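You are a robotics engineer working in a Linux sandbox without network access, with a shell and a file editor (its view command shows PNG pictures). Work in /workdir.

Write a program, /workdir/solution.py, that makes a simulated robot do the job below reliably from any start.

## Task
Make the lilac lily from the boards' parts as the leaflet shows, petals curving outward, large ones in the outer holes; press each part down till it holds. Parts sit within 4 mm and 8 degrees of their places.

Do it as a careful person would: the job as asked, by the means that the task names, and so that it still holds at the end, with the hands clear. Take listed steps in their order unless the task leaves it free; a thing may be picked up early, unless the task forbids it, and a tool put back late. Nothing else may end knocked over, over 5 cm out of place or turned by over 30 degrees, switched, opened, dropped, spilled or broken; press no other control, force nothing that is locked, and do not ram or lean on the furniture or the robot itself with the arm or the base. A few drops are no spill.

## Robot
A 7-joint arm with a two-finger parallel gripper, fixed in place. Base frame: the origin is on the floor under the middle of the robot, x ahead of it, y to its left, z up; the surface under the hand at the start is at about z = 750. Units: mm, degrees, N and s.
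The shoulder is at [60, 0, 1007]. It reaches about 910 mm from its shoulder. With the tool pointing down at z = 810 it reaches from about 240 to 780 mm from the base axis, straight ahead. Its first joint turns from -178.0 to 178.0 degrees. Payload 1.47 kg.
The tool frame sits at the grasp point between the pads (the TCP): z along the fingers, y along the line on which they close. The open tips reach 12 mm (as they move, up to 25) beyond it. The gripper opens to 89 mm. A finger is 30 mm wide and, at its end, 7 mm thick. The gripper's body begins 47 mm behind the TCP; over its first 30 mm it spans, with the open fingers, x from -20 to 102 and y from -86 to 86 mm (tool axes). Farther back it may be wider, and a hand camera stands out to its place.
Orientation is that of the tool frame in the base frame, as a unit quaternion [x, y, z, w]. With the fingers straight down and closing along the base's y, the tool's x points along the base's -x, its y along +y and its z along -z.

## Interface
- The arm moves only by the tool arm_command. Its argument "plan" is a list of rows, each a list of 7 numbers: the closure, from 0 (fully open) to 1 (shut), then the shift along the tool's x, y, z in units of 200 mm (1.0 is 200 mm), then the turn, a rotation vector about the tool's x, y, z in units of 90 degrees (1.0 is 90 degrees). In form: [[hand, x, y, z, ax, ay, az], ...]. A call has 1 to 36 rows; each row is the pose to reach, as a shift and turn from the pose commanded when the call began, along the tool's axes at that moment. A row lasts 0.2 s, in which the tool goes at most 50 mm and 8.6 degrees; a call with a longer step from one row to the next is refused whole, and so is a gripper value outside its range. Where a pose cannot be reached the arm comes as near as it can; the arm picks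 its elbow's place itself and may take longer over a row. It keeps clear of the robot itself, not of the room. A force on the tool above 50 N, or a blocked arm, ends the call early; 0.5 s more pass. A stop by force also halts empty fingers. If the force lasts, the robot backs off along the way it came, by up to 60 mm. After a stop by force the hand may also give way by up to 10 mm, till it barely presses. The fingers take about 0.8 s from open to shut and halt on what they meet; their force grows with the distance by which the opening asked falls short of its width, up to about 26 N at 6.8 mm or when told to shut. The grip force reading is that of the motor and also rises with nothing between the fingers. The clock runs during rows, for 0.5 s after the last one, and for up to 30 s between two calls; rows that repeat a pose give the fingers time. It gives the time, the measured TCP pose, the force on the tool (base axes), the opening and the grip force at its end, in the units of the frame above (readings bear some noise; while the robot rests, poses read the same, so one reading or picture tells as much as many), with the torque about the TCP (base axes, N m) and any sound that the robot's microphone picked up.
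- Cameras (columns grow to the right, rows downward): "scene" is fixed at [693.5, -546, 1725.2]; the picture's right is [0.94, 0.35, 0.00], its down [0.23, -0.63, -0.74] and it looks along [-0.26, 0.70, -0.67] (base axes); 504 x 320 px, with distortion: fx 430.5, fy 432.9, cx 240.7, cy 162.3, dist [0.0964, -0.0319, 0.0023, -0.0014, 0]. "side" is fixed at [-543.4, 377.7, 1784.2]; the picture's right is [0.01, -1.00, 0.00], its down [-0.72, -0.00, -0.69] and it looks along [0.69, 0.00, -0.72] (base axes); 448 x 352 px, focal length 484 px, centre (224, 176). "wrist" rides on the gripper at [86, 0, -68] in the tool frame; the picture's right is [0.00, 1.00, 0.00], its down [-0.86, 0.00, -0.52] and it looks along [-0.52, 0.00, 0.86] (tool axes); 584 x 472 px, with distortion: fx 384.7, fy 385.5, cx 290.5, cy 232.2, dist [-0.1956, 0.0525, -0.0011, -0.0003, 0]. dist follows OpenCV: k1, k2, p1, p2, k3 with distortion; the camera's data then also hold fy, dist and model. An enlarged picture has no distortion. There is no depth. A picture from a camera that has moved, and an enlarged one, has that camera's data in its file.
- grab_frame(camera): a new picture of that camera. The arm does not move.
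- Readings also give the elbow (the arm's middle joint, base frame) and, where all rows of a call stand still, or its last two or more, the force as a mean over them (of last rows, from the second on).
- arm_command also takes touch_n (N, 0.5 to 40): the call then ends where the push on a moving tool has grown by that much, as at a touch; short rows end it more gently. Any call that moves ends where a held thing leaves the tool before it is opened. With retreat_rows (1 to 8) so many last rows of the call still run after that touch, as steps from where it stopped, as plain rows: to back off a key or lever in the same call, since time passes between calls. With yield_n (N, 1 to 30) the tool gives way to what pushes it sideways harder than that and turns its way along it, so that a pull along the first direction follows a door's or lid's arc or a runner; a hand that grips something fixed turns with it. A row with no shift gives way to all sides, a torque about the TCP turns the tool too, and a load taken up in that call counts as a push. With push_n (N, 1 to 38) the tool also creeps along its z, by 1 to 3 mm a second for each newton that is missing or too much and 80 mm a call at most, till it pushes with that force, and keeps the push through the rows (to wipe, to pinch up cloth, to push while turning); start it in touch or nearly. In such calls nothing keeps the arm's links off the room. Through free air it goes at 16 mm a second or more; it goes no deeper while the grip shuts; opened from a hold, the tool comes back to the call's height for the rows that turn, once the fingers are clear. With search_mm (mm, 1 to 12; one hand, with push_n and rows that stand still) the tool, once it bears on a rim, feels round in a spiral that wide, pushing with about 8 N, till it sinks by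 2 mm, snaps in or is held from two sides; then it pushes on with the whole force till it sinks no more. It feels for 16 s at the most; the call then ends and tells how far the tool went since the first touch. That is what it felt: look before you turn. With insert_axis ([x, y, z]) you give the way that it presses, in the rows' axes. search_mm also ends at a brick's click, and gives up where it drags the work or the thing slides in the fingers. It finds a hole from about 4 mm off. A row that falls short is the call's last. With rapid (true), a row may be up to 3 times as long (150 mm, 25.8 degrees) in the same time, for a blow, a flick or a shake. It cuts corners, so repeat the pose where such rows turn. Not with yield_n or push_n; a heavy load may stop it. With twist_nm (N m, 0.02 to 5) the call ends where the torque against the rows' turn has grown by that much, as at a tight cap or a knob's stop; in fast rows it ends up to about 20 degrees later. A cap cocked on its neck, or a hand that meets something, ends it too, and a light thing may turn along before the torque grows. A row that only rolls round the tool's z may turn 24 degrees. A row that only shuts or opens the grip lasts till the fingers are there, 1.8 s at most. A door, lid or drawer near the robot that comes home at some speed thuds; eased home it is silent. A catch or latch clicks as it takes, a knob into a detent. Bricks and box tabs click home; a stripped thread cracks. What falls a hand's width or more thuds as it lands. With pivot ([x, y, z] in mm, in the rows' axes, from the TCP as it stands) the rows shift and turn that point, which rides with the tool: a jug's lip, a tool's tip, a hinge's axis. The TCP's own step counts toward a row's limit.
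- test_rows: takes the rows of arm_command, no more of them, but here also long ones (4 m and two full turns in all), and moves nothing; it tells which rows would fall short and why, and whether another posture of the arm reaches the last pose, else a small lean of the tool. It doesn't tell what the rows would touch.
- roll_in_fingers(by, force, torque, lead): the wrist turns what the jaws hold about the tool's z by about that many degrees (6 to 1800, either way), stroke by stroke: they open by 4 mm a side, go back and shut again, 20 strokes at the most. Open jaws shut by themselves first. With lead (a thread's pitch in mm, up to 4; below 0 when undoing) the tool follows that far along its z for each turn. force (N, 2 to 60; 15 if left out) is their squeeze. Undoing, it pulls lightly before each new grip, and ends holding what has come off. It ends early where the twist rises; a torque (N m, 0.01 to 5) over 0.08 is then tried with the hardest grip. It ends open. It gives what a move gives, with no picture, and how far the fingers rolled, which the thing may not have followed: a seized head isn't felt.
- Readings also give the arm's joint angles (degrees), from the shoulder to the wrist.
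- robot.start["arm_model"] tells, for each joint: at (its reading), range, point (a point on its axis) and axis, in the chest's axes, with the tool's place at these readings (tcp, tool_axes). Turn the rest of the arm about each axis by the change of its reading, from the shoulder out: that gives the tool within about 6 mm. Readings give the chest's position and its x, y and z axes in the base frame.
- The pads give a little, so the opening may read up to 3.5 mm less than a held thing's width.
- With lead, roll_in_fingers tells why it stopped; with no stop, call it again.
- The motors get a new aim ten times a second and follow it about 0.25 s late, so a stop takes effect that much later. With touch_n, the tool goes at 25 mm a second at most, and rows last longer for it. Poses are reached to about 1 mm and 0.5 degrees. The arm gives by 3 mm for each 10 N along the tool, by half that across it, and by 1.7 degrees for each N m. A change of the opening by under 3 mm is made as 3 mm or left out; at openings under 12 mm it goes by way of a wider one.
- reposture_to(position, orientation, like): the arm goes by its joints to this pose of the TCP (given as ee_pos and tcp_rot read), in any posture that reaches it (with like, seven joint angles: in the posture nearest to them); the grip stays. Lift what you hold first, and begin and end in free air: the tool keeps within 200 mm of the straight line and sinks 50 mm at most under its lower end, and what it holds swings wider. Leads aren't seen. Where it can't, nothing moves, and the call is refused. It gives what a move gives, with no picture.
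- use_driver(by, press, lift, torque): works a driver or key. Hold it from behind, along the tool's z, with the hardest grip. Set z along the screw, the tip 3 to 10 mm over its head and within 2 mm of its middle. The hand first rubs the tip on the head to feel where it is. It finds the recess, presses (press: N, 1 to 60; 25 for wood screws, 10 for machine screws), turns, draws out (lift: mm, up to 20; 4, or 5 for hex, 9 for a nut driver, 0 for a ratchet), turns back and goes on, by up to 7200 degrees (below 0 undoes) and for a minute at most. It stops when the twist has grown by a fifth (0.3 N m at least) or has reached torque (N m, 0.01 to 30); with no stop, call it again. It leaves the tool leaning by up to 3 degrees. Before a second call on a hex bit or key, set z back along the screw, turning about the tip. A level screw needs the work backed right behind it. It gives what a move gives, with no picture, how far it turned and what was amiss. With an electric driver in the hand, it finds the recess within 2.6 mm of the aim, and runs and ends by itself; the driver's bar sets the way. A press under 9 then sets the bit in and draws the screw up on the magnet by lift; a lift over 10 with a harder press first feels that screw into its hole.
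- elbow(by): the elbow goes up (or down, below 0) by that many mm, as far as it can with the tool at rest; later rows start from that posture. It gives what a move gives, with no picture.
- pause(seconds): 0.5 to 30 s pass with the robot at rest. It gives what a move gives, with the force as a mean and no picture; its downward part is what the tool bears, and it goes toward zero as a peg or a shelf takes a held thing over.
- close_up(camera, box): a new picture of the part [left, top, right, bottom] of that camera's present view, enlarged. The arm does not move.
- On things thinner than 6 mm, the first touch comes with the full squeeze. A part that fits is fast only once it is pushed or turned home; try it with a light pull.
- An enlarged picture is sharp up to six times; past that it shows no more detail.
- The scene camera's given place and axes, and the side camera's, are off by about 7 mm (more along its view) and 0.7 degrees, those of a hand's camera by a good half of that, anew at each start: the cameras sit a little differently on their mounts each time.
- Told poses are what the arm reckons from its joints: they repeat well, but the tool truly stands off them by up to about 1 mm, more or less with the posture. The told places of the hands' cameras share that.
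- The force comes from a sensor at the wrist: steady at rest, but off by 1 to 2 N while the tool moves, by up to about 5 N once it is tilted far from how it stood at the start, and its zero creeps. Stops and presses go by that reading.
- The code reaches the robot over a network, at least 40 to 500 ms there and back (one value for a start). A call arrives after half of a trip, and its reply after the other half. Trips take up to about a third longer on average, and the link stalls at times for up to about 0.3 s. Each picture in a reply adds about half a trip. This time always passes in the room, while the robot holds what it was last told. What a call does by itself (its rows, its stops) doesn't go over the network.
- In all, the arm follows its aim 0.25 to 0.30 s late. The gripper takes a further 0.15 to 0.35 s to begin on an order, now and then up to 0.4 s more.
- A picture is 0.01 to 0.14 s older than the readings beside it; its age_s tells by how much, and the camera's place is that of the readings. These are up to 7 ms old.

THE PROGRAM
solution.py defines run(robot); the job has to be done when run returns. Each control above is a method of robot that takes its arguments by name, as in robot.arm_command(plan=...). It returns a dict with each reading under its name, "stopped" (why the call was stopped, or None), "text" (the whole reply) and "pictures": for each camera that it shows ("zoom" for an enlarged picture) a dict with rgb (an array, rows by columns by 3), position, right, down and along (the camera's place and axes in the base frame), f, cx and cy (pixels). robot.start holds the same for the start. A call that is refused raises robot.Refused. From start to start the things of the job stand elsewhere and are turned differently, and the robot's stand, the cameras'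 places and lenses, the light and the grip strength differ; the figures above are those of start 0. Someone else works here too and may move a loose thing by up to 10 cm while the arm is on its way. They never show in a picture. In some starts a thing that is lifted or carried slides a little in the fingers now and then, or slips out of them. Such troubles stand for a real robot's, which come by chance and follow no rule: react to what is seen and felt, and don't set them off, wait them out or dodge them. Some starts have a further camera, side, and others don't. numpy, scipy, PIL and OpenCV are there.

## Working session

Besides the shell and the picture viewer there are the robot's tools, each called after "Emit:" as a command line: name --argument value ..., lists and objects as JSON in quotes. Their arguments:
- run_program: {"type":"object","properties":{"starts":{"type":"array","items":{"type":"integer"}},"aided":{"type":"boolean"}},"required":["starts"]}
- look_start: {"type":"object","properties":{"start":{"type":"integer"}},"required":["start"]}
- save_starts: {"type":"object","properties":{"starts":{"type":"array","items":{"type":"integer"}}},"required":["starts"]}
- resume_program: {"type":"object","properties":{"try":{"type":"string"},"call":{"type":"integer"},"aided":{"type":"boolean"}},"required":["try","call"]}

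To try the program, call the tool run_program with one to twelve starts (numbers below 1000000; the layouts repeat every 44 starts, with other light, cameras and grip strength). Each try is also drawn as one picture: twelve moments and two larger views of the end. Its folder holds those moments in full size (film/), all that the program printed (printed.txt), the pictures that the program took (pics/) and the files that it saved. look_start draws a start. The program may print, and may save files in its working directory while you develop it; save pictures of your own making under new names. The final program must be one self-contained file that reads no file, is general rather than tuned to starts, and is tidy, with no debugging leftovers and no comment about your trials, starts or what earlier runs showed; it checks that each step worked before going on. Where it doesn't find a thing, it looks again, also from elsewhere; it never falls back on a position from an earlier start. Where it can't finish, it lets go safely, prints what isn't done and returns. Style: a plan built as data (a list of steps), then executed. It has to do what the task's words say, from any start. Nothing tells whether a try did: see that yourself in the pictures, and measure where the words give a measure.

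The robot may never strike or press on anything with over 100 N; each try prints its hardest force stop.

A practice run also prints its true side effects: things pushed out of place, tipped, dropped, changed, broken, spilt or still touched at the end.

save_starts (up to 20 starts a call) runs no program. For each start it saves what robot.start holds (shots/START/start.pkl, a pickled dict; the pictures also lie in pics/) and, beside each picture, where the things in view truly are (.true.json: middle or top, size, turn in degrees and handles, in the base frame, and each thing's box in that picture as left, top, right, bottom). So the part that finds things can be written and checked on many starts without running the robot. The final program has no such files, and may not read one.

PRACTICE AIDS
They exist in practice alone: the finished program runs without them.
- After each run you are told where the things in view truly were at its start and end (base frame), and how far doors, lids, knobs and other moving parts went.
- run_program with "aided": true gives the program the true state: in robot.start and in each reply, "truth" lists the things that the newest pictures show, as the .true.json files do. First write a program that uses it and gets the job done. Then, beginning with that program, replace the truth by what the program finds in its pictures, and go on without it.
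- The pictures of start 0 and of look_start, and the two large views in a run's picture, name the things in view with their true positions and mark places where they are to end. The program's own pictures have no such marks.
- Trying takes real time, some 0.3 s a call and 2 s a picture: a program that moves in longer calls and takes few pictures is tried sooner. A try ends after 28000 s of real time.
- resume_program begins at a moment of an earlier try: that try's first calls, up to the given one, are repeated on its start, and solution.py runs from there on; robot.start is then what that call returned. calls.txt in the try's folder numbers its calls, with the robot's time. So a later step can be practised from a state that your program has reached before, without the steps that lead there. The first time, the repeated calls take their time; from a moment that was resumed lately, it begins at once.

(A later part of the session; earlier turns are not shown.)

```bash
cd /workdir && cat src/60_grips.py src/70_planner.py
```

```text
# ---------------------------------------------------------------- ways to hold the parts

# hold: the tool's pose in the part's frame. squeeze: by how much less than its width the part is
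# gripped. rolls: the fingers may turn the part square to them as they close.
Grip = namedtuple("Grip", "hold width squeeze rolls cost")
FIRM = OPEN


def between_pads(points, tool, opening):
    """Those points, in the tool frame, that the pads would close on."""
    local = apply(inverse(tool), points)
    behind_tips = tip_depth(opening) - local[:, 2]
    return local[(abs(local[:, 0]) < 15) & (behind_tips > 0) & (behind_tips < 38)]


def settled(points, tool):
    """The tool turned about its tips until the pads lie flat on what is between them."""
    pinched = between_pads(points, tool, 16)
    normals = unit([(x, 1, z) for x, z in product(np.linspace(-0.4, 0.4, 21), repeat=2)])
    thinnest = normals[np.ptp(pinched @ normals.T, axis=0).argmin()]
    return tool @ about(tip_depth(16) * Z, aligning(Y, thinnest))


def grips_at(kind, site, leans, depths, squeeze=FIRM, rolls=False, cost=0):
    """Grips that close along a site's y, lean from its -z and reach beyond it by the depths."""
    grips = []
    for lean, depth, flip in product(leans, depths, (0, 180)):
        tool = site @ spin(1, 180 + lean) @ spin(2, flip) @ shift((depth - tip_depth(16)) * Z)
        if rolls:
            tool = settled(kind.shape.skin, tool)
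        across = between_pads(kind.shape.skin, tool, 16)[:, 1]
        width = np.ptp(across)
        hold = tool @ shift([0, across.min() + width / 2, tip_depth(16) - tip_depth(width)])
        camera_far_from_foot = inverse(hold)[0, 3] < -5
        grips.append(Grip(hold, width, squeeze, rolls,
                          cost + 1.5 * (max(depths) - depth) + 25 * camera_far_from_foot))
    return grips


def face_site(blade, station):
    spine, normal = blade_spine(blade)
    return shift(spine[station]) @ aligning(-Y, normal[station])


def edge_site(blade, station):
    return shift(apply(face_site(blade, station), -4 * Y)) @ spin(2, 90)


def both_ways(*angles):
    return sorted({sign * angle for angle in angles for sign in (1, -1)})


def round_grips(kind, height, leans, depths, cost=0):
    return [grip for yaw in range(0, 180, 15) for grip in grips_at(
        kind, shift(height * Z) @ spin(2, yaw), both_ways(*leans), depths, cost=cost)]


def petal_grips(kind, blade, faces, edges):
    grips = []
    for station in faces:
        grips += grips_at(kind, face_site(blade, station), both_ways(35, 45, 55, 70, 90),
                          range(0, 13, 2), squeeze=4.5, rolls=True, cost=10)
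    for station in edges:
        grips += grips_at(kind, edge_site(blade, station), range(-150, 151, 15), (5, 8, 11),
                          cost=6 * abs(station - 7))
    return grips


def leaf_grips():
    grips = grips_at(LEAVES, shift(10 * Z), both_ways(0, 15, 30, 45, 150, 180), (-4, -1, 2, 5),
                     squeeze=2.2)
    for yaw in (90, -90):
        grips += grips_at(LEAVES, spin(2, yaw) @ edge_site(LEAF_BLADE, 6), both_ways(0, 15, 30, 45),
                          (6, 9, 12), squeeze=2.8, cost=10)
        grips += grips_at(LEAVES, spin(2, yaw) @ face_site(LEAF_BLADE, 5), both_ways(70, 90),
                          (3, 6, 9), squeeze=2.5, rolls=True, cost=20)
    return grips


GRIP_MAKERS = {
    STEM: lambda: (round_grips(STEM, 122, (0, 15, 30), [12])
                   + round_grips(STEM, 67, (45, 55, 65), range(-4, 9, 2), 15)),
    LEAVES: leaf_grips,
    CALYX: lambda: round_grips(CALYX, 28, (0, 15, 30, 45, 60, 90, 135, 180), (5, 9)),
    LARGE: lambda: petal_grips(LARGE, LARGE_BLADE, (3, 5), (4, 6, 7)),
    SMALL: lambda: petal_grips(SMALL, SMALL_BLADE, (4, 6), (5, 7, 8, 9)),
    STAMENS: lambda: round_grips(STAMENS, 92, (0, 15, 30, 45, 55), range(-3, 13, 3))}


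@lru_cache
def grips_of(kind):
    return GRIP_MAKERS[kind]()


# ---------------------------------------------------------------- choosing grips and seats

HOVER = 10      # the gap over a seat at which a part is lined up
LIFT = 60       # a part is lifted by this much before it is carried
APPROACH = 70   # the hand takes a last look from this far behind a grip
PLAY = 8        # the fingers open at least this much wider than a part


class Seat(namedtuple("Seat", "base spot turn depth final")):
    """A place for a part on a base; it goes on or in by `depth`."""

    @property
    def pose(self):
        base = self.base.pose
        return shift(apply(base, self.spot)) @ spin(2, heading(base[:3, 0])) @ self.turn


Pick = namedtuple("Pick", "cost part grip opening posture")
Placing = namedtuple("Placing", "cost seat posture")

# Which way may be up, in a part's own frame, when it is set on the table; the handiest ways first.
# From the last of them, petals and leaves tip over onto their sides.
PETAL_RESTS = [[(1, -0.45, 0.3), (-1, -0.45, 0.3), (0, -1, 1)], [(0, 0.45, 1), (0, 0.15, 1)]]
RESTS = {LARGE: PETAL_RESTS, SMALL: PETAL_RESTS, CALYX: [[Z], [X, Y, -X, -Y]],
         LEAVES: [[Z], [(0, 1, 0.25), (0, -1, 0.25)], [(1, 0, 0.1), (-1, 0, 0.1)]]}


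def pick_pose(part, grip):
    """Where the tool goes for a grip, and how wide the part is between the fingers there."""
    tool, skin = part.pose @ grip.hold, part.skin
    if grip.rolls:
        pinched = apply(tool, between_pads(skin, tool, grip.width))
        roll = untwist(aligning(tool[:3, 1], tool[:3, 1] * [1, 1, 0]))
        tool = about(pinched[pinched[:, 2].argmin()], twist(roll / max(1, length(roll) / 35))) @ tool
    local = apply(inverse(tool), skin)
    across = np.r_[0, local[(abs(local[:, 0]) < 17) & (local[:, 2] < tip_depth(16) + 2), 1]]
    return tool @ shift((across.min() + across.max()) / 2 * Y), min(np.ptp(across), OPEN - PLAY)


def release_opening(grip):
    return grip.width + (3 if grip.rolls else 1) * PLAY


class Planner:
    """Finds a grip on a part and a seat for it that the arm has room and reach for."""

    def __init__(self, bench, step, part):
        self.bench, self.step, self.part = bench, step, part
        self.space = bench.space([part])
        self.own = Space(part.kind.shape.skin)

    def destinations(self, up):
        """Lists of seats, best first, for a part that lay with `up` on top."""
        yield self.final_seats()
        yield [] if self.part.kind in (LEAVES, CALYX) else self.stands()
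        handier = True
        for ups in RESTS.get(self.part.kind, []):
            handier = handier and between(np.array(ups), up).min() > 45
            yield sum(map(self.free_spots, ups), []) if handier else []
        yield self.free_spots(up)

    def final_seats(self):
        step, bench = self.step, self.bench
        base = bench.the(step.base)
        offset = heading(bench.the(step.facing).pose[:3, 0]) - heading(base.pose[:3, 0])
        seats = [Seat(base, spot, spin(2, offset + yaw), step.depth, True) for spot, yaw in step.places]
        taken = [thing.pose[:3, 3] for thing in bench.things
                 if thing.kind is step.part and thing is not self.part]
        return [seat for seat in seats if all(length(seat.pose[:3, 3] - at) > 12 for at in taken)]

    def stands(self):
        """The free holes of the boards."""
        seats, skin = [], self.own.points[::5]
        for base in map(self.bench.the, (STEM_BOARD, PETAL_BOARD)):
            around = self.bench.space([self.part, base])
            holes = [Seat(base, hole - 15 * Z, spin(2, yaw), 16.5, False)
                     for hole in base.kind.shape.holes for yaw in range(0, 360, 20)]
            seats += [seat for seat in holes if around.part_room(apply(seat.pose, skin)) > 8]
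        return seats

    def free_spots(self, up):
        """Spots on the bare table, beside and between the boards."""
        base, turn = self.bench.the(PETAL_BOARD), aligning(up, Z) @ shift(-self.part.kind.shape.middle)
        turn = shift(-apply(turn, self.own.points)[:, 2].min() * Z) @ turn
        spots = np.array(list(product(range(-90, 480, 30), range(10, 190, 30), [0])))
        places = apply(base.pose, spots)
        cost = 0.1 * abs(length(places[:, :2]) - 520) - self.space.tree.query(places)[0].clip(0, 80)
        return [Seat(base, spot + drop * Z, spin(2, yaw) @ turn, 0, False)
                for spot in spots[cost.argsort()[:4:3]] for drop in (1, 12, 25)
                for yaw in range(0, 360, 45)]

    def best_pick(self, seats, avoid, hurdles):
        """The best grip for these seats that keeps clear of the hurdles, if possible unlike some."""
        ups = np.unique(np.round([seat.turn[2, :3] for seat in seats], 3), axis=0)
        options = []
        for grip in grips_of(self.part.kind):
            axes = (self.part.pose @ grip.hold)[:3, :3]
            first, last = between(axes[:, 2], -Z), between(grip.hold[:3, 2], -ups).min()
            if first < 65 and last < 100 and (grip.rolls or abs(axes[2, 1]) < 0.7):
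                cost = (grip.cost + 0.15 * first + max(0, first - 48) + 0.3 * last + max(0, last - 60)
                        + 25 * axes[2, 1] ** 2
                        + 25 * sum(turn_between(grip.hold, other.hold) < 12 for other in avoid))
                options.append((cost, grip))
        return cheapest([option for option in options if self.suits(option[1], seats[0])],
                        lambda cost, grip: self.pick(cost, grip, seats, hurdles), 5)

    def suits(self, grip, seat):
        """A part that is held by its faces is bent out of line, and cannot be pressed home."""
        return not (grip.rolls and seat.final and self.step.press)

    def pick(self, cost, grip, seats, hurdles):
        tool, width = pick_pose(self.part, grip)
        opening, shut, joints = width + PLAY, 0.7 * grip.width, self.bench.arm.joints
        if min(hand_height(tool, opening), hand_height(tool, shut)) < 1.5:
            return None
        room = min(hurdles.hand_gap(tool, opening, APPROACH, closing=True), hurdles.hand_gap(tool, shut))
        if room < 1.5 or self.own.hand_gap(inverse(self.part.pose) @ tool, opening) < 1.5:
            return None
        posture = self.space.posture(tool @ shift(-APPROACH * Z), joints, [tool, shift(LIFT * Z) @ tool])
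        placing = posture is not None and self.best_placing(seats, grip, posture, 2)
        if not placing:
            return None
        cost += (2 * max(0, 4 - room) + 0.3 * awkwardness(posture) + 0.02 * abs(posture - joints).max()
                 + placing.cost)
        wider = min(OPEN, opening + 6)
        has_room = hurdles.hand_gap(tool, wider, APPROACH) >= min(room, 4) and hand_height(tool, wider) > 1
        return Pick(cost, self.part, grip, wider if has_room else opening, posture)

    def best_placing(self, seats, grip, posture, patience=6):
        options, start = [], forward(posture)[0]
        for seat in seats:
            tool = seat.pose @ grip.hold
            backward = -tool[:2, 2] @ unit(tool[:2, 3])
            drop = 0 if seat.depth else seat.spot[2]
            if self.suits(grip, seat) and (seat.depth or abs(tool[2, 1]) < 0.7):
                options.append((15 * max(0, backward + 0.3) + 0.02 * turn_between(tool, start)
                                + 0.005 * length((tool - start)[:3, 3]) + drop, seat, tool))
        return cheapest(options, lambda *option: self.placing(*option, grip, posture), patience)

    def placing(self, cost, seat, tool, grip, near):
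        space, opening, hover = self.space, release_opening(grip), shift((seat.depth + HOVER) * Z)
        if hand_height(tool, opening) < 1.5 or not len(postures(hover @ tool)):
            return None
        room = min(space.hand_gap(tool, opening, APPROACH), space.hand_gap(hover @ tool, grip.width))
        if room < 1.5:
            return None
        back = max(space.way_out(tool, opening), self.own.way_out(grip.hold, opening))
        skin, inward = apply(hover @ seat.pose, self.own.points[::4]), -unit(tool[:3, 3] * [1, 1, 0])
        for entry in (20 * Z, 45 * Z, 20 * Z + 60 * inward, 20 * Z + 70 * seat.pose[:3, 1],
                      75 * Z + 60 * inward, 80 * Z):
            way = np.linspace(0.2, 1, 9)[:, None, None] * entry + skin
            start = shift(entry) @ hover @ tool
            if (space.part_room(way[-1]) > 15 and space.hand_room(start, grip.width) > 15
                    and space.part_room(way.reshape(-1, 3)) > 2):
                posture = space.posture(start, near, [hover @ tool, tool, tool @ shift(-back * Z)])
                if posture is not None:
                    return Placing(cost + 4 * max(0, 6 - room) + 0.3 * awkwardness(posture)
                                   + 0.02 * abs(posture - near).max(), seat, posture)
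        return None
```

```bash
cd /workdir && cat src/80_hands.py src/90_plan.py; cat tools/build.sh dev/plantest.py dev/spy.py dev/trace.py tools/ov.py dev/off.py
```

```text
# ---------------------------------------------------------------- doing it

IN_HAND = (1, 0.7, 4, 3, 4, 3, 0.03)
NUDGED = (1, 1, 1, 3, 3, 3, 0)
STEADY = (0.3, 0.3, 0.2, 0.02, 0.02, 0.5, 0)


class Florist:
    """Carries out the steps."""

    def __init__(self, bench):
        self.bench, self.arm = bench, bench.arm
        self.grip = self.lay_up = None
        self.failed_grips, self.placings = [], []

    def carry_out(self, step):
        """Picks and places until a part is home; tells whether it got there."""
        self.failed_grips = []
        for _ in range(14):
            try:
                if not self.bench.held:
                    self.pick_up(self.choose_pick(step))
                if self.put_down(step):
                    return True
            except Setback as setback:
                print(f"{step.part.name}: {setback}")
        return False

    def choose_pick(self, step):
        bench = self.bench
        planners = [Planner(bench, step, part) for part in bench.locate(step.part)]
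        for choices in zip(*(planner.destinations(planner.part.pose[2, :3]) for planner in planners)):
            picks = [planner.best_pick(seats, self.failed_grips, planner.space)
                     for planner, seats in zip(planners, choices) if seats]
            if any(picks):
                return min(filter(None, picks), key=lambda pick: pick.cost)
        raise Stuck(f"no {step.part.name} could be {'gripped' if planners else 'found'}")

    def pick_up(self, pick):
        bench, arm, part = self.bench, self.arm, pick.part
        if not bench.travel(pick.posture):
            self.failed_grips.append(pick.grip)
            raise Setback("there is no way to it")
        bench.open_wide()
        before = part.skin
        match = Fit([part], [bench.view(before)], bench.things, NUDGED).solve(4)
        if match < part.kind.likely or length(part.skin - before).mean() > 6:
            bench.look_again(part.kind.colour, before.mean(0))
            raise Setback("it was not where it had been seen")
        tool = pick_pose(part, pick.grip)[0]
        sunk = 1.5 - min(hand_height(tool, pick.opening), hand_height(tool, 0.7 * pick.grip.width))
        tool = shift(max(0, sunk) * Z) @ tool
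        self.grip, self.lay_up, self.placings = pick.grip, part.pose[2, :3], []
        self.failed_grips.append(pick.grip)
        arm.fingers(pick.opening)
        if not (arm.move(tool @ shift(-35 * Z)) and arm.move(tool, 4, touch_n=5)):
            if length((tool - arm.tool)[:3, 3]) > 3:
                self.lose(part, "the fingers met something")
        if not self.close_on(pick.grip):
            self.lose(part, "the fingers closed on nothing")
        bench.things.remove(part)
        bench.held, bench.in_hand = part, inverse(pick.grip.hold)
        arm.move_by(LIFT * Z, 10)
        self.check_hold()
        self.failed_grips.pop()

    def feels_part(self):
        return self.arm.opening > 2 and self.arm.squeeze > 0.35

    def close_on(self, grip):
        """Closes step by step till the fingers bear on something; tells whether they do."""
        arm = self.arm
        arm.fingers(max(0, grip.width - grip.squeeze))
        while arm.asked > 0 and arm.squeeze < grip.squeeze - 1.6:
            arm.fingers(max(0, arm.asked - 3.2))
        return self.feels_part()

    def check_hold(self, also=np.zeros((0, 3))):
        """Measures how the part sits in the fingers; returns the view, which also shows the points."""
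        bench, arm, part = self.bench, self.arm, self.bench.held
        expected = arm.tool @ bench.in_hand
        view = bench.view(np.vstack([apply(expected, part.kind.shape.skin), also]))
        downhill = np.degrees(np.arctan2(-arm.tool[2, 0], -arm.tool[2, 2]))
        pads = arm.tool @ shift(12 * Z) @ spin(1, downhill)
        slips = [pads @ shift(slide * Z) @ spin(1, swivel) @ inverse(pads) @ expected
                 for swivel in (0, 20, -20, 45, -45) for slide in (0, 12)]
        part.pinch, part.scale = bench.in_hand[1, :3], np.clip((arm.opening + 0.5) / self.grip.width, 0.5, 1)
        match = best_fit(part, slips, [view], bench.things, 8, freedom=IN_HAND, pads=pads)
        if match < part.kind.likely - 0.15 * self.feels_part():
            part.pose = expected
            self.lose(part, "it is not in the fingers")
        bench.in_hand = inverse(arm.tool) @ part.pose
        return view

    @property
    def hold(self):
        """The tool's pose as seen from the foot of the held part."""
        part = self.bench.held
        return inverse(part.foot) @ part.pose @ inverse(self.bench.in_hand)

    def lose(self, part, why):
        """Lets go, and looks where the part is now."""
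        bench = self.bench
        bench.lost_at = np.r_[self.arm.tool[:2, 3], TABLE + 20]
        self.let_go()
        bench.things.remove(part)
        bench.look_again(part.kind.colour, bench.lost_at, 300)
        raise Setback(why)

    def put_down(self, step):
        """Takes the held part home if it can, else to where it can be gripped better."""
        bench, arm, part = self.bench, self.arm, self.bench.held
        seat = self.carry(step)
        self.line_up(seat)
        snaps, unloaded = arm.snaps, arm.force[2]
        if seat.depth:
            self.insert(seat, unloaded)
        self.lower(seat, 0, 4, 3)
        if seat.final and step.press:
            for force in (step.press, step.press + 8):
                if arm.snaps == snaps:
                    arm.press(force, unloaded)
            if arm.snaps == snaps:
                self.back_out(seat, "it did not snap in")
        self.let_go()
        self.inspect(part, seat)
        fast = seat.final and (arm.snaps > snaps or self.is_seated(part, seat))
        if fast:
            bench.flower.append(part)
        return fast

    def carry(self, step):
        """Carries the part to the best kind of seat that has not failed twice in this grip."""
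        bench = self.bench
        planner = Planner(bench, step, bench.held)
        for rank, seats in enumerate(planner.destinations(self.lay_up)):
            if self.placings.count(rank) < 2:
                placing = planner.best_placing(seats, self.grip._replace(hold=self.hold), self.arm.joints)
                if placing and bench.travel(placing.posture):
                    self.placings.append(rank)
                    return placing.seat
        raise Stuck(f"there is nowhere to put the {step.part.name}")

    def above(self, seat, height):
        return shift(height * Z) @ seat.pose @ self.hold

    def height_over(self, seat):
        return (self.arm.tool - self.above(seat, 0))[2, 3]

    def line_up(self, seat):
        """Brings the part over the seat, by pictures that show both."""
        bench, arm = self.bench, self.arm
        base = bench.group(seat.base)
        around = np.vstack([thing.skin for thing in base])
        around = around[length(around - seat.pose[:3, 3]) < 70]
        for _ in range(4):
            arm.move(self.above(seat, seat.depth + HOVER), 5, touch_n=4)
            if not seat.depth:
                return
            view = self.check_hold(around)
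            Fit(base, [view], bench.things, STEADY).solve(4)
            goal = self.above(seat, seat.depth + HOVER)
            if length((goal - arm.tool)[:3, 3]) < 5 and turn_between(goal, arm.tool) < 5:
                return
        self.back_out(seat, "it could not be lined up")

    def lower(self, seat, height, force, step):
        """Goes down to a height over the seat, or to a touch; tells whether it got there."""
        self.arm.move_by((height - self.height_over(seat)) * Z, step, touch_n=force)
        return self.height_over(seat) < height + 2

    def insert(self, seat, unloaded):
        arm = self.arm
        arm.move(self.above(seat, seat.depth + 4), 10)
        if not self.lower(seat, seat.depth - 8, 3, 1.5):
            arm.press(6, unloaded, search_mm=4)
            if self.height_over(seat) > seat.depth - 6:
                self.back_out(seat, "it did not find the hole")

    def back_out(self, seat, why):
        self.arm.move_by((seat.depth + HOVER + 20 - self.height_over(seat)) * Z, 10)
        raise Setback(why)

    def let_go(self):
        """Opens the fingers and draws the hand back till it is clear."""
        bench, arm, part = self.bench, self.arm, self.bench.held
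        if part:
            part.pose, part.scale = arm.tool @ inverse(self.hold), 1.0
            bench.things.append(part)
            bench.held = None
        arm.fingers(max(arm.asked, release_opening(self.grip)))
        arm.move(arm.aim @ shift(-bench.space().way_out(arm.tool, arm.opening) * Z), 15)

    def inspect(self, part, seat):
        """Looks where a part has ended up that was let go on a seat."""
        bench = self.bench
        bench.open_wide()
        views = bench.look_at(apply(seat.pose, part.kind.shape.middle), 230, [bench.view()])
        Fit(bench.group(seat.base), views, bench.things).solve(3)
        poses = [seat.pose, part.pose] + [seat.pose @ spin(2, yaw) for yaw in range(20, 360, 20)]
        if best_fit(part, poses, views, bench.things) < part.kind.likely:
            bench.lost_at = part.middle

    def is_seated(self, part, seat):
        return length((part.pose - seat.pose)[:3, 3]) < 4 and between(part.pose[:3, 2], Z) < 8


# ---------------------------------------------------------------- the plan

# A part goes on a base, in one of the places (spot on the base, turn from the thing it is facing),
# goes on or in by depth, and is pressed with so many newtons till it snaps; with 0, it slides home.
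Step = namedtuple("Step", "part base facing places depth press")


def any_turn(height, every=15):
    return [(height * Z, yaw) for yaw in range(0, 360, every)]


def curving_outward(radius, first):
    return [(spot, heading(spot) - 90) for spot in ring(radius, first, 20.5)]


PLAN = [Step(STEM, HOLDER, HOLDER, any_turn(20), 30, 22),
        Step(LEAVES, STEM, STEM, any_turn(75), 65, 0),
        Step(CALYX, STEM, LEAVES, any_turn(126, 60), 14, 26),
        *[Step(LARGE, CALYX, CALYX, curving_outward(16.5, 90), 17.5, 16)] * 3,
        *[Step(SMALL, CALYX, CALYX, curving_outward(10.5, 30), 17.5, 16)] * 3,
        Step(STAMENS, CALYX, CALYX, any_turn(20.5), 17.5, 16)]


def run(robot):
    bench = Bench(robot, [step.part for step in PLAN])
    florist = Florist(bench)
    remaining = list(PLAN)
    try:
        bench.take_stock()
        while remaining and florist.carry_out(remaining[0]):
            remaining.pop(0)
    except (Setback, Stuck) as setback:
        print(setback)
    if remaining:
        print("Not done:", ", ".join(step.part.name for step in remaining))
    else:
        print("The lily is complete.")
#!/bin/bash
# build.sh [limit_s] [extra files]: development build with logging; "final" for the clean file
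cd /workdir
if [ "$1" = final ]; then cat src/*.py > solution.py; else L=${1:-2400}; shift; (cat src/*.py dev/spy.py; echo "_LIMIT=$L"; cat dev/trace.py "$@") > solution.py; fi
python -m py_compile solution.py && wc -l solution.py
exec(open('/workdir/dev/off.py').read())
class A:joints=np.array([30,0,0,90,0,90,0.])
def load(s):
    m,l,T=pickle.load(open(f'/workdir/dev/scene{s}.pkl','rb'));K={k.name:k for k in (HOLDER,PETAL_BOARD,STEM_BOARD,*GRIP_MAKERS)}
    b=Bench.__new__(Bench);b.arm=A();b.things=[Thing(K[n],p) for n,p in T];b.flower=[b.things[2]];b.held=None
    if not any(t.kind is STAMENS for t in b.things):b.things.append(Thing(STAMENS,b.things[1].pose@shift([70,-40,8])))
    b.obstacles=[apply(l@spin(0,-30),Shape().box((-152,-5,0),(152,10,420),12).skin)];return b
if __name__=='__main__':
  for s in sys.argv[1:]:
    b=load(s);print('==',s,'holder at %.0f'%length(b.flower[0].pose[:2,3]))
    for step in PLAN:
        out=step.part.name[:5]
        for it in range(4):
            t0=time.time();P=[Planner(b,step,p) for p in b.loose_parts() if p.kind is step.part];pk=None
            for lists in zip(*(p.destinations(p.part.pose[2,:3]) for p in P)):
                r=[(p.best_pick(S,[],p.space),p,S) for p,S in zip(P,lists) if S];r=[x for x in r if x[0]]
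                if r:pk,p,S=min(r,key=lambda x:x[0].cost);break
            if not pk:out+=' | FAIL %s %.1fs'%([np.round(p.part.pose[2,:3],2).tolist() for p in P],time.time()-t0);break
            pl=p.best_placing(S,pk.grip,pk.posture);tool,w=pick_pose(pk.part,pk.grip);t2=pl.seat.pose@pk.grip.hold
            out+=' | %s c%.0f g%.0f w%.0f tilt %.0f>%.0f room %.0f,%.0f %.1fs'%('HOME' if pl.seat.final else pl.seat.base.kind.name[:4] if pl.seat.depth else 'rest%d'%pl.seat.spot[2],pk.cost,pk.grip.cost,pk.grip.width,between(tool[:3,2],-Z),between(t2[:3,2],-Z),p.space.hand_gap(tool,w+8),p.space.hand_room(t2,pk.grip.width+8),time.time()-t0)
            pk.part.pose=pl.seat.pose;b.arm.joints=pl.posture
            if pl.seat.final:b.flower.append(pk.part);break
        print(out,flush=True)


# ---- development only
import pickle as _pickle, time as _time
np.set_printoptions(precision=1,suppress=True,linewidth=200)
_LOG=open('log.txt','w');_NOW=[0,0]
def log(*a):_LOG.write('%4d %6.1f '%tuple(_NOW)+' '.join(('%.2f'%x if isinstance(x,float) else str(x)) for x in a)+'\n');_LOG.flush()
class _Enough(Exception):pass
class Spy:
    def __init__(s,robot):
        s.r=robot;s.Refused=robot.Refused;s.start=dict(robot.start);s.truth={};s.last=[];s.f=open('replies.pkl','wb')
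        if 'wrist' not in s.start.get('pictures',{}):
            s.start['pictures']={c:robot.grab_frame(camera=c)['pictures'][c] for c in ('wrist','scene')}
        s.keep('start',{},s.start)
    def keep(s,name,kw,r):
        _pickle.dump((name,kw,dict(r)),s.f);s.f.flush()
        T=r.get('truth') or [];s.last=T+[t for t in s.last if all(t['name']!=u['name'] or ('petal' in t['name'] and 'lily' in t['name'] and length(np.subtract(t['centre'],u['centre']))>25) for u in T)][:40]
    def __getattr__(s,name):
        def call(**kw):
            t=_NOW[1]
            if t>_LIMIT:raise _Enough()
            try:r=getattr(s.r,name)(**kw)
            except s.Refused as e:
                log('  ! refused',name,str(e)[:150],np.array(kw.get('like',[])),'from',s.q);_pickle.dump((name,kw,str(e)),s.f);raise
            _NOW[0]+=1;_NOW[1]=r.get('time_s',t);s.keep(name,kw,r)
            if name=='reposture_to':log('  . swing',np.array(r['joint angles']),'dq %.0f'%abs(np.array(kw['like'])-s.q).max(),'dt %.1f'%(_NOW[1]-t),'off %.0f'%abs(np.array(kw['like'])-r['joint angles']).max(),r['stopped'] or '')
            if name=='arm_command':log('  . rows',len(kw['plan']),{k:v for k,v in kw.items() if k not in('plan','insert_axis')},np.array(r['ee_pos']),'F',np.array(r['ft_force']),'w',r['gripper_width'],r['gripper_force'],r.get('heard') or '',(r['stopped'] or '')[:60],'SHORT' if 'out of reach' in r['text'] else '')
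            if 'joint angles' in r:s.q=np.array(r['joint angles'])
            return r
        if name=='q':return np.array(s.start['joint angles'])
        return call

_NAME={'holder':'stem holder','petal board':'petal board','stem board':'stem board','stem':'taped lily','leaf pair':'leaf pair','calyx':'calyx','large petal':'large lily','small petal':'small lily','stamen bunch':'lily stamen'}
def _err(th):
    c=th.kind.shape.corners;m=(c.min(0)+c.max(0))/2
    if th.kind.freedom is FLAT:m[2]=c[:,2].max()/2
    c=apply(th.pose,m);t=[t for t in _SPY[0].last if _NAME[th.kind.name] in t['name']]
    o='%s@%s'%(th.kind.name,np.round(th.pose[:3,3],1))
    if not t:return o+' tilt %.0f yaw %.0f'%(between(th.pose[:3,2],Z),heading(th.pose[:3,0]))
    t=min(t,key=lambda t:length(c-t['centre']))
    return o+' err%s tilt %.0f/%.0f yaw %.0f/%.0f'%(c-t['centre'],between(th.pose[:3,2],Z),t['tilt'],heading(th.pose[:3,0]),t['yaw'])
_SPY=[];_B=[]
def _state():
    b=_B[0];return [(t.kind.name,t.pose.copy(),t.pinch,t.scale) for t in b.things+([b.held] if b.held else [])]
def _wrap(cls,name,after=None,before=None):
    f=getattr(cls,name)
    def g(self,*a,**k):
        if before:log('>',name,before(self,*a,**k))
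        t=_time.process_time();r=f(self,*a,**k);t=_time.process_time()-t
        if after:log('<',name,after(self,r,*a,**k),'cpu %.1f'%t if t>1.5 else '')
        if _B:
            b=_B[0];_pickle.dump((_NOW[0],b.mount.copy(),_state(),[b.things.index(t) for t in b.flower],b.obstacles if name=='take_stock' else None,b.in_hand if b.held else None),_ST);_ST.flush()
        return r
    setattr(cls,name,g)
_ST=open('states.pkl','wb')
_solve=Fit.solve
import sys as _sys
def _s(self,*a):
    r=_solve(self,*a);c=_sys._getframe(1).f_code.co_name
    if c not in('recognise','best_fit','discover','<genexpr>','<listcomp>'):log('    fit',c,'%.2f'%r,self.motion[:6],'sc %.2f'%self.things[0].scale,_err(self.things[-1]))
    return r
Fit.solve=_s
_bf=best_fit
def best_fit(t,*a,**k):
    r=_bf(t,*a,**k);log('    fit',_sys._getframe(1).f_code.co_name,'%.2f'%r,'sc %.2f'%t.scale,_err(t));return r
_wrap(Bench,'take_stock',lambda s,r:'%s\n      '%untwist(s.mount)+'\n      '.join(map(_err,s.things)))
_wrap(Bench,'look_again',lambda s,r,c,*a:'\n      '.join(_err(t) for t in s.loose_parts() if t.kind.colour is c),lambda s,*a:a[1:])
_wrap(Florist,'choose_pick',lambda s,p,*a:'%s cost %.0f/%.0f up %s hold %s z %s w %.1f open %.0f tilt %.0f'%(_err(p.part),p.cost,p.grip.cost,100*p.part.pose[2,:3],p.grip.hold[:3,3],100*p.grip.hold[:3,2],p.grip.width,p.opening,between(pick_pose(p.part,p.grip)[0][:3,2],-Z)))
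_wrap(Florist,'check_hold',lambda s,r,*a:untwist(s.bench.in_hand@s.grip.hold))
_wrap(Florist,'line_up',None,lambda s,seat:'%s %s final=%s'%(seat.base.kind.name,seat.spot,seat.final))
_wrap(Florist,'lower',lambda s,r,seat,*a:'%s h %.1f'%(r,s.height_over(seat)))
_wrap(Florist,'close_on')
_wrap(Florist,'inspect',lambda s,r,part,seat:untwist(inverse(seat.pose)@part.pose))
_wrap(Florist,'carry_out',lambda s,r,st:'======== %s %s'%(st.part.name,r))
_print=print
def print(*a):_print('%d %.0fs'%tuple(_NOW),*a);log('PRINT',*a)
_init=Bench.__init__
def _i(s,*a):_init(s,*a);_B.append(s)
Bench.__init__=_i
_run=run
def run(robot):
    _SPY.append(Spy(robot))
    try:_run(_SPY[0])
    except _Enough:print('time limit')
# ov.py cols scale run:calls ...  -> pictures with the model outlines as believed just after each
exec(open('/workdir/dev/off.py').read())
K={k.name:k for k in (HOLDER,PETAL_BOARD,STEM_BOARD,*GRIP_MAKERS)}
def states(run):
    f=open(path(run)+'/states.pkl','rb');o=[]
    while True:
        try:o.append(pickle.load(f))
        except Exception:return o
def things(st):
    o=[]
    for n,p,pi,sc in st[2]:t=Thing(K[n],p);t.pinch,t.scale=pi,sc;o.append(t)
    return o
def opening_at(R,i):return next(R[j][2]['gripper_width'] for j in range(i,-1,-1) if 'gripper_width' in R[j][2])
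if __name__=='__main__':
  ims=[]
  for a in sys.argv[3:]:
    run,c=a.split(':');R=replies(run);S=states(run)
    for i in [i for p in c.split(',') for i in range(int(p.split('-')[0]),int(p.split('-')[-1])+1)]:
        if i<len(R) and R[i][0]=='close_up':
            st=[s for s in S if s[0]==i][-1:] or [s for s in S if s[0]>i][:1] or S[-1:];st=st[0]
            ims.append((f'{run} {i}',overlay(View(R[i][2]['pictures']['zoom'],opening_at(R,i),st[1]),things(st))))
  sheet(ims,cols=int(sys.argv[1]),sc=float(sys.argv[2]))
import sys,glob,time;sys.path.insert(0,'/workdir/tools')
from rp import *
for f in sorted(glob.glob('/workdir/src/*.py')):exec(compile(open(f).read(),f,'exec'))
np.set_printoptions(precision=1,suppress=True,linewidth=200)
NAME={'holder':'stem holder','petal board':'petal board','stem board':'stem board','stem':'taped lily','leaf pair':'leaf pair','calyx':'calyx','large petal':'large lily','small petal':'small lily','stamen bunch':'lily stamen'}
def truths(R):
    T={}
    for n,kw,r in R:
        for t in r.get('truth') or []:T[t['name'],tuple(t['centre'])]=t
    return list(T.values())
def centre(th):
    c=th.kind.shape.corners;m=(c.min(0)+c.max(0))/2
    if th.kind.freedom is FLAT:m[2]=c[:,2].max()/2
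    return apply(th.pose,m)
def err(th,T):
    c=centre(th);t=[t for t in T if NAME[th.kind.name] in t['name']]
    if not t:return np.full(4,np.nan)
    t=min(t,key=lambda t:length(c-t['centre']));return np.r_[c-t['centre'],between(th.pose[:3,2],Z)-t['tilt']]
def overlay(v,things):
    im=v.rgb.clip(0,255).astype(np.uint8).copy()
    for t in things:
        cv2.drawContours(im,cv2.findContours(v.silhouette(t),cv2.RETR_LIST,cv2.CHAIN_APPROX_NONE)[0],-1,(255,0,0),1)
        for p in v.project(apply(t.placing,t.kind.shape.holes))[0]:cv2.circle(im,tuple(np.round(p).astype(int).clip(-999,999)),1,(255,255,0),-1)
    return im
```

```bash
cd /workdir && tools/build.sh 1100
```

```text
1732 solution.py
```

Emit:
run_program --starts '[0,23,10,24]' --aided true

```text
start 0: the program ran to its end; ended at 409 s after 258 calls; force stops 0; side effects: none; picture: runs/019_start0/film.png
truly, at the start (base frame, mm): iron stem holder middle [392.0, 353.0, 775.0], turned 10.0 degrees; green leaf pair middle [661.0, 179.0, 770.0], turned -79.0 degrees; large lily petal middle [148.0, 611.0, 763.0], turned -64.0 degrees; large lily petal middle [79.0, 557.0, 759.0], turned 66.0 degrees; large lily petal middle [300.0, 513.0, 758.0], turned -118.0 degrees; small lily petal middle [158.0, 395.0, 753.0], turned -142.0 degrees; small lily petal middle [200.0, 594.0, 761.0], turned -110.0 degrees; small lily petal middle [109.0, 461.0, 755.0], turned 50.0 degrees; taped lily stem middle [545.0, 290.0, 828.0], turned -52.0 degrees; green lily calyx middle [444.0, 171.0, 769.0], turned 51.0 degrees; white lily stamen bunch middle [584.0, 122.0, 811.0], turned -52.0 degrees; petal board middle [187.0, 521.0, 763.0], turned -42.0 degrees; stem board middle [572.0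, 201.0, 768.0], turned -52.0 degrees; lily leaflet middle [526.0, 679.0, 926.0], turned -44.0 degrees
truly, at the end (base frame, mm): iron stem holder middle [392.0, 353.0, 775.0], turned 10.0 degrees; green leaf pair middle [392.0, 353.0, 857.0], turned -62.0 degrees; large lily petal middle [388.0, 305.0, 955.0], turned 175.0 degrees; large lily petal middle [73.0, 592.0, 781.0], turned -113.0 degrees; large lily petal middle [352.0, 381.0, 955.0], turned 54.0 degrees; small lily petal middle [158.0, 395.0, 753.0], turned -142.0 degrees; small lily petal middle [200.0, 592.0, 761.0], turned -108.0 degrees; small lily petal middle [109.0, 461.0, 755.0], turned 50.0 degrees; taped lily stem middle [392.0, 353.0, 840.0], turned -51.0 degrees; green lily calyx middle [392.0, 353.0, 915.0], turned 58.0 degrees; white lily stamen bunch middle [584.0, 121.0, 811.0], turned -52.0 degrees; stem board middle [572.0, 202.0, 768.0], turned -52.0 degrees
truly, parts that move: glue gun trigger turns from 0 (shut) to 22 (open) degrees: -0 at the start, -0 to -0 on the way, -0 at the end
122 188s large petal: it was not where it had been seen
167 276s large petal: it did not snap in
211 340s large petal: it was not where it had been seen
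256 409s no large petal could be gripped
256 409s Not done: large petal, small petal, small petal, small petal, stamen bunch

start 23: the program ran to its end; ended at 409 s after 257 calls; force stops 0; side effects: none; picture: runs/019_start23/film.png
truly, at the start (base frame, mm): iron stem holder middle [429.0, -143.0, 775.0], turned 35.0 degrees; green leaf pair middle [463.0, -503.0, 760.0], turned -9.0 degrees; large lily petal middle [233.0, 183.0, 757.0], turned 167.0 degrees; large lily petal middle [424.0, 194.0, 763.0], turned -1.0 degrees; large lily petal middle [414.0, 31.0, 760.0], turned 29.0 degrees; small lily petal middle [260.0, 285.0, 753.0], turned -151.0 degrees; small lily petal middle [391.0, 64.0, 778.0], turned -99.0 degrees; small lily petal middle [267.0, 25.0, 759.0], turned -94.0 degrees; taped lily stem middle [422.0, -279.0, 828.0], turned -83.0 degrees; green lily calyx middle [291.0, -334.0, 769.0], turned -81.0 degrees; white lily stamen bunch middle [367.0, -443.0, 811.0], turned -83.0 degrees; petal board middle [365.0, 118.0, 763.0], turned -86.0 degrees; lily leaflet middle [705.0, -2.0, 926.0], turned -88.0 degrees; stem board middle [399.0, -369.0, 768.0], turned -83.0 degrees
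truly, at the end (base frame, mm): iron stem holder middle [429.0, -144.0, 775.0], turned 35.0 degrees; green leaf pair middle [353.0, -188.0, 760.0], turned -51.0 degrees; large lily petal middle [219.0, 167.0, 777.0], turned -6.0 degrees; large lily petal middle [449.0, 123.0, 782.0], turned 140.0 degrees; large lily petal middle [472.0, -120.0, 955.0], turned -62.0 degrees; small lily petal middle [260.0, 285.0, 753.0], turned -151.0 degrees; small lily petal middle [371.0, 50.0, 767.0], turned -120.0 degrees; small lily petal middle [268.0, 22.0, 753.0], turned -143.0 degrees; taped lily stem middle [429.0, -144.0, 840.0], turned -85.0 degrees; green lily calyx middle [429.0, -144.0, 915.0], turned -61.0 degrees; white lily stamen bunch middle [367.0, -443.0, 811.0], turned -83.0 degrees; lily leaflet middle [705.0, -2.0, 926.0], turned -88.0 degrees; stem board middle [399.0, -368.0, 768.0], turned -83.0 degrees; lilac pipe cleaner middle [762.0, -214.0, 778.0]; lilac pipe cleaner middle [766.0, -209.0, 774.0]; lilac pipe cleaner middle [762.0, -211.0, 768.0]
truly, parts that move: glue gun switch turns from -12 (shut) to 12 (open) degrees: 12 at the start, 12 to 12 on the way, 12 at the end
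75 131s leaf pair: it was not where it had been seen
161 275s large petal: it was not where it had been seen
198 329s large petal: it was not where it had been seen
231 378s large petal: it was not where it had been seen
253 409s no large petal could be gripped
253 409s Not done: large petal, large petal, small petal, small petal, small petal, stamen bunch

start 10: the program ran to its end; ended at 350 s after 195 calls; force stops 0; side effects: none; picture: runs/019_start10/film.png
truly, at the start (base frame, mm): iron stem holder middle [528.0, -27.0, 775.0], turned -157.0 degrees; green leaf pair middle [386.0, -431.0, 762.0], turned -168.0 degrees; large lily petal middle [486.0, 374.0, 757.0], turned 139.0 degrees; large lily petal middle [348.0, 269.0, 770.0], turned 10.0 degrees; large lily petal middle [414.0, 212.0, 765.0], turned -43.0 degrees; small lily petal middle [326.0, 391.0, 758.0], turned -85.0 degrees; small lily petal middle [282.0, 195.0, 755.0], turned -1.0 degrees; small lily petal middle [333.0, 72.0, 753.0], turned -96.0 degrees; taped lily stem middle [468.0, -158.0, 828.0], turned -87.0 degrees; green lily calyx middle [367.0, -114.0, 769.0], turned 172.0 degrees; white lily stamen bunch middle [402.0, -318.0, 811.0], turned -87.0 degrees; stem board middle [439.0, -246.0, 768.0], turned -87.0 degrees; lily leaflet middle [773.0, 98.0, 926.0], turned -88.0 degrees; lilac pipe cleaner middle [812.0, -114.0, 778.0]; tan rubber band middle [651.0, -401.0, 751.0]; lilac pipe cleaner middle [812.0, -111.0, 768.0]
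truly, at the end (base frame, mm): iron stem holder middle [528.0, -27.0, 775.0], turned -157.0 degrees; green leaf pair middle [528.0, -27.0, 857.0], turned -138.0 degrees; large lily petal middle [480.0, -36.0, 955.0], turned 100.0 degrees; large lily petal middle [542.0, 20.0, 955.0], turned -17.0 degrees; large lily petal middle [416.0, 213.0, 765.0], turned -43.0 degrees; small lily petal middle [330.0, 393.0, 758.0], turned -85.0 degrees; small lily petal middle [282.0, 195.0, 755.0], turned -1.0 degrees; small lily petal middle [333.0, 72.0, 753.0], turned -96.0 degrees; taped lily stem middle [528.0, -27.0, 840.0], turned -74.0 degrees; green lily calyx middle [528.0, -27.0, 915.0], turned 101.0 degrees; white lily stamen bunch middle [402.0, -318.0, 811.0], turned -88.0 degrees; lily leaflet middle [773.0, 98.0, 926.0], turned -88.0 degrees; stem board middle [439.0, -246.0, 768.0], turned -87.0 degrees
146 265s large petal: it was not where it had been seen
146 265s large petal: there is no way to it
194 349s no large petal could be gripped
194 349s Not done: large petal, small petal, small petal, small petal, stamen bunch

start 24: the program ran to its end; ended at 528 s after 267 calls; force stops 0; side effects: none; picture: runs/019_start24/film.png
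truly, at the start (base frame, mm): iron stem holder middle [511.0, 370.0, 775.0], turned -87.0 degrees; green leaf pair middle [649.0, 221.0, 762.0], turned -34.0 degrees; large lily petal middle [185.0, 545.0, 796.0], turned -44.0 degrees; large lily petal middle [239.0, 493.0, 796.0], turned -44.0 degrees; large lily petal middle [425.0, 484.0, 757.0], turned 118.0 degrees; small lily petal middle [87.0, 501.0, 753.0], turned 147.0 degrees; small lily petal middle [277.0, 412.0, 802.0], turned -27.0 degrees; small lily petal middle [193.0, 335.0, 770.0], turned 82.0 degrees; taped lily stem middle [560.0, 237.0, 828.0], turned -45.0 degrees; green lily calyx middle [757.0, 113.0, 769.0], turned -151.0 degrees; white lily stamen bunch middle [619.0, 74.0, 811.0], turned -45.0 degrees; stem board middle [597.0, 152.0, 768.0], turned -45.0 degrees; petal board middle [206.0, 458.0, 763.0], turned -44.0 degrees; lily leaflet middle [569.0, 638.0, 926.0], turned -44.0 degrees
truly, at the end (base frame, mm): iron stem holder middle [511.0, 370.0, 775.0], turned -87.0 degrees; green leaf pair middle [511.0, 371.0, 857.0], turned -154.0 degrees; large lily petal middle [535.0, 328.0, 955.0], turned -150.0 degrees; large lily petal middle [462.0, 373.0, 955.0], turned 87.0 degrees; large lily petal middle [196.0, 437.0, 784.0], turned 112.0 degrees; small lily petal middle [86.0, 500.0, 753.0], turned 147.0 degrees; small lily petal middle [285.0, 418.0, 761.0], turned -40.0 degrees; small lily petal middle [192.0, 333.0, 770.0], turned 84.0 degrees; taped lily stem middle [511.0, 370.0, 840.0], turned -40.0 degrees; green lily calyx middle [511.0, 370.0, 915.0], turned -153.0 degrees; white lily stamen bunch middle [618.0, 74.0, 811.0], turned -45.0 degrees; petal board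 middle [204.0, 455.0, 763.0], turned -43.0 degrees; stem board middle [597.0, 152.0, 768.0], turned -45.0 degrees; lily leaflet middle [569.0, 638.0, 926.0], turned -44.0 degrees; lilac pipe cleaner middle [749.0, 540.0, 759.0]; lilac pipe cleaner middle [752.0, 538.0, 763.0]
truly, parts that move: glue gun trigger turns from 0 (shut) to 22 (open) degrees: -0 at the start, -0 to -0 on the way, -0 at the end
97 188s leaf pair: it was not where it had been seen
209 419s large petal: it is not in the fingers
241 475s large petal: it was not where it had been seen
251 499s large petal: the arm was stopped on its way
259 513s large petal: there is no way to it
259 513s large petal: there is no way to it
259 513s large petal: there is no way to it
259 513s large petal: there is no way to it
259 513s large petal: there is no way to it
261 518s large petal: it was not where it had been seen
263 521s large petal: it was not where it had been seen
265 524s large petal: it was not where it had been seen
267 527s large petal: it was not where it had been seen
267 527s Not done: large petal, small petal, small petal, small petal, stamen bunch
```

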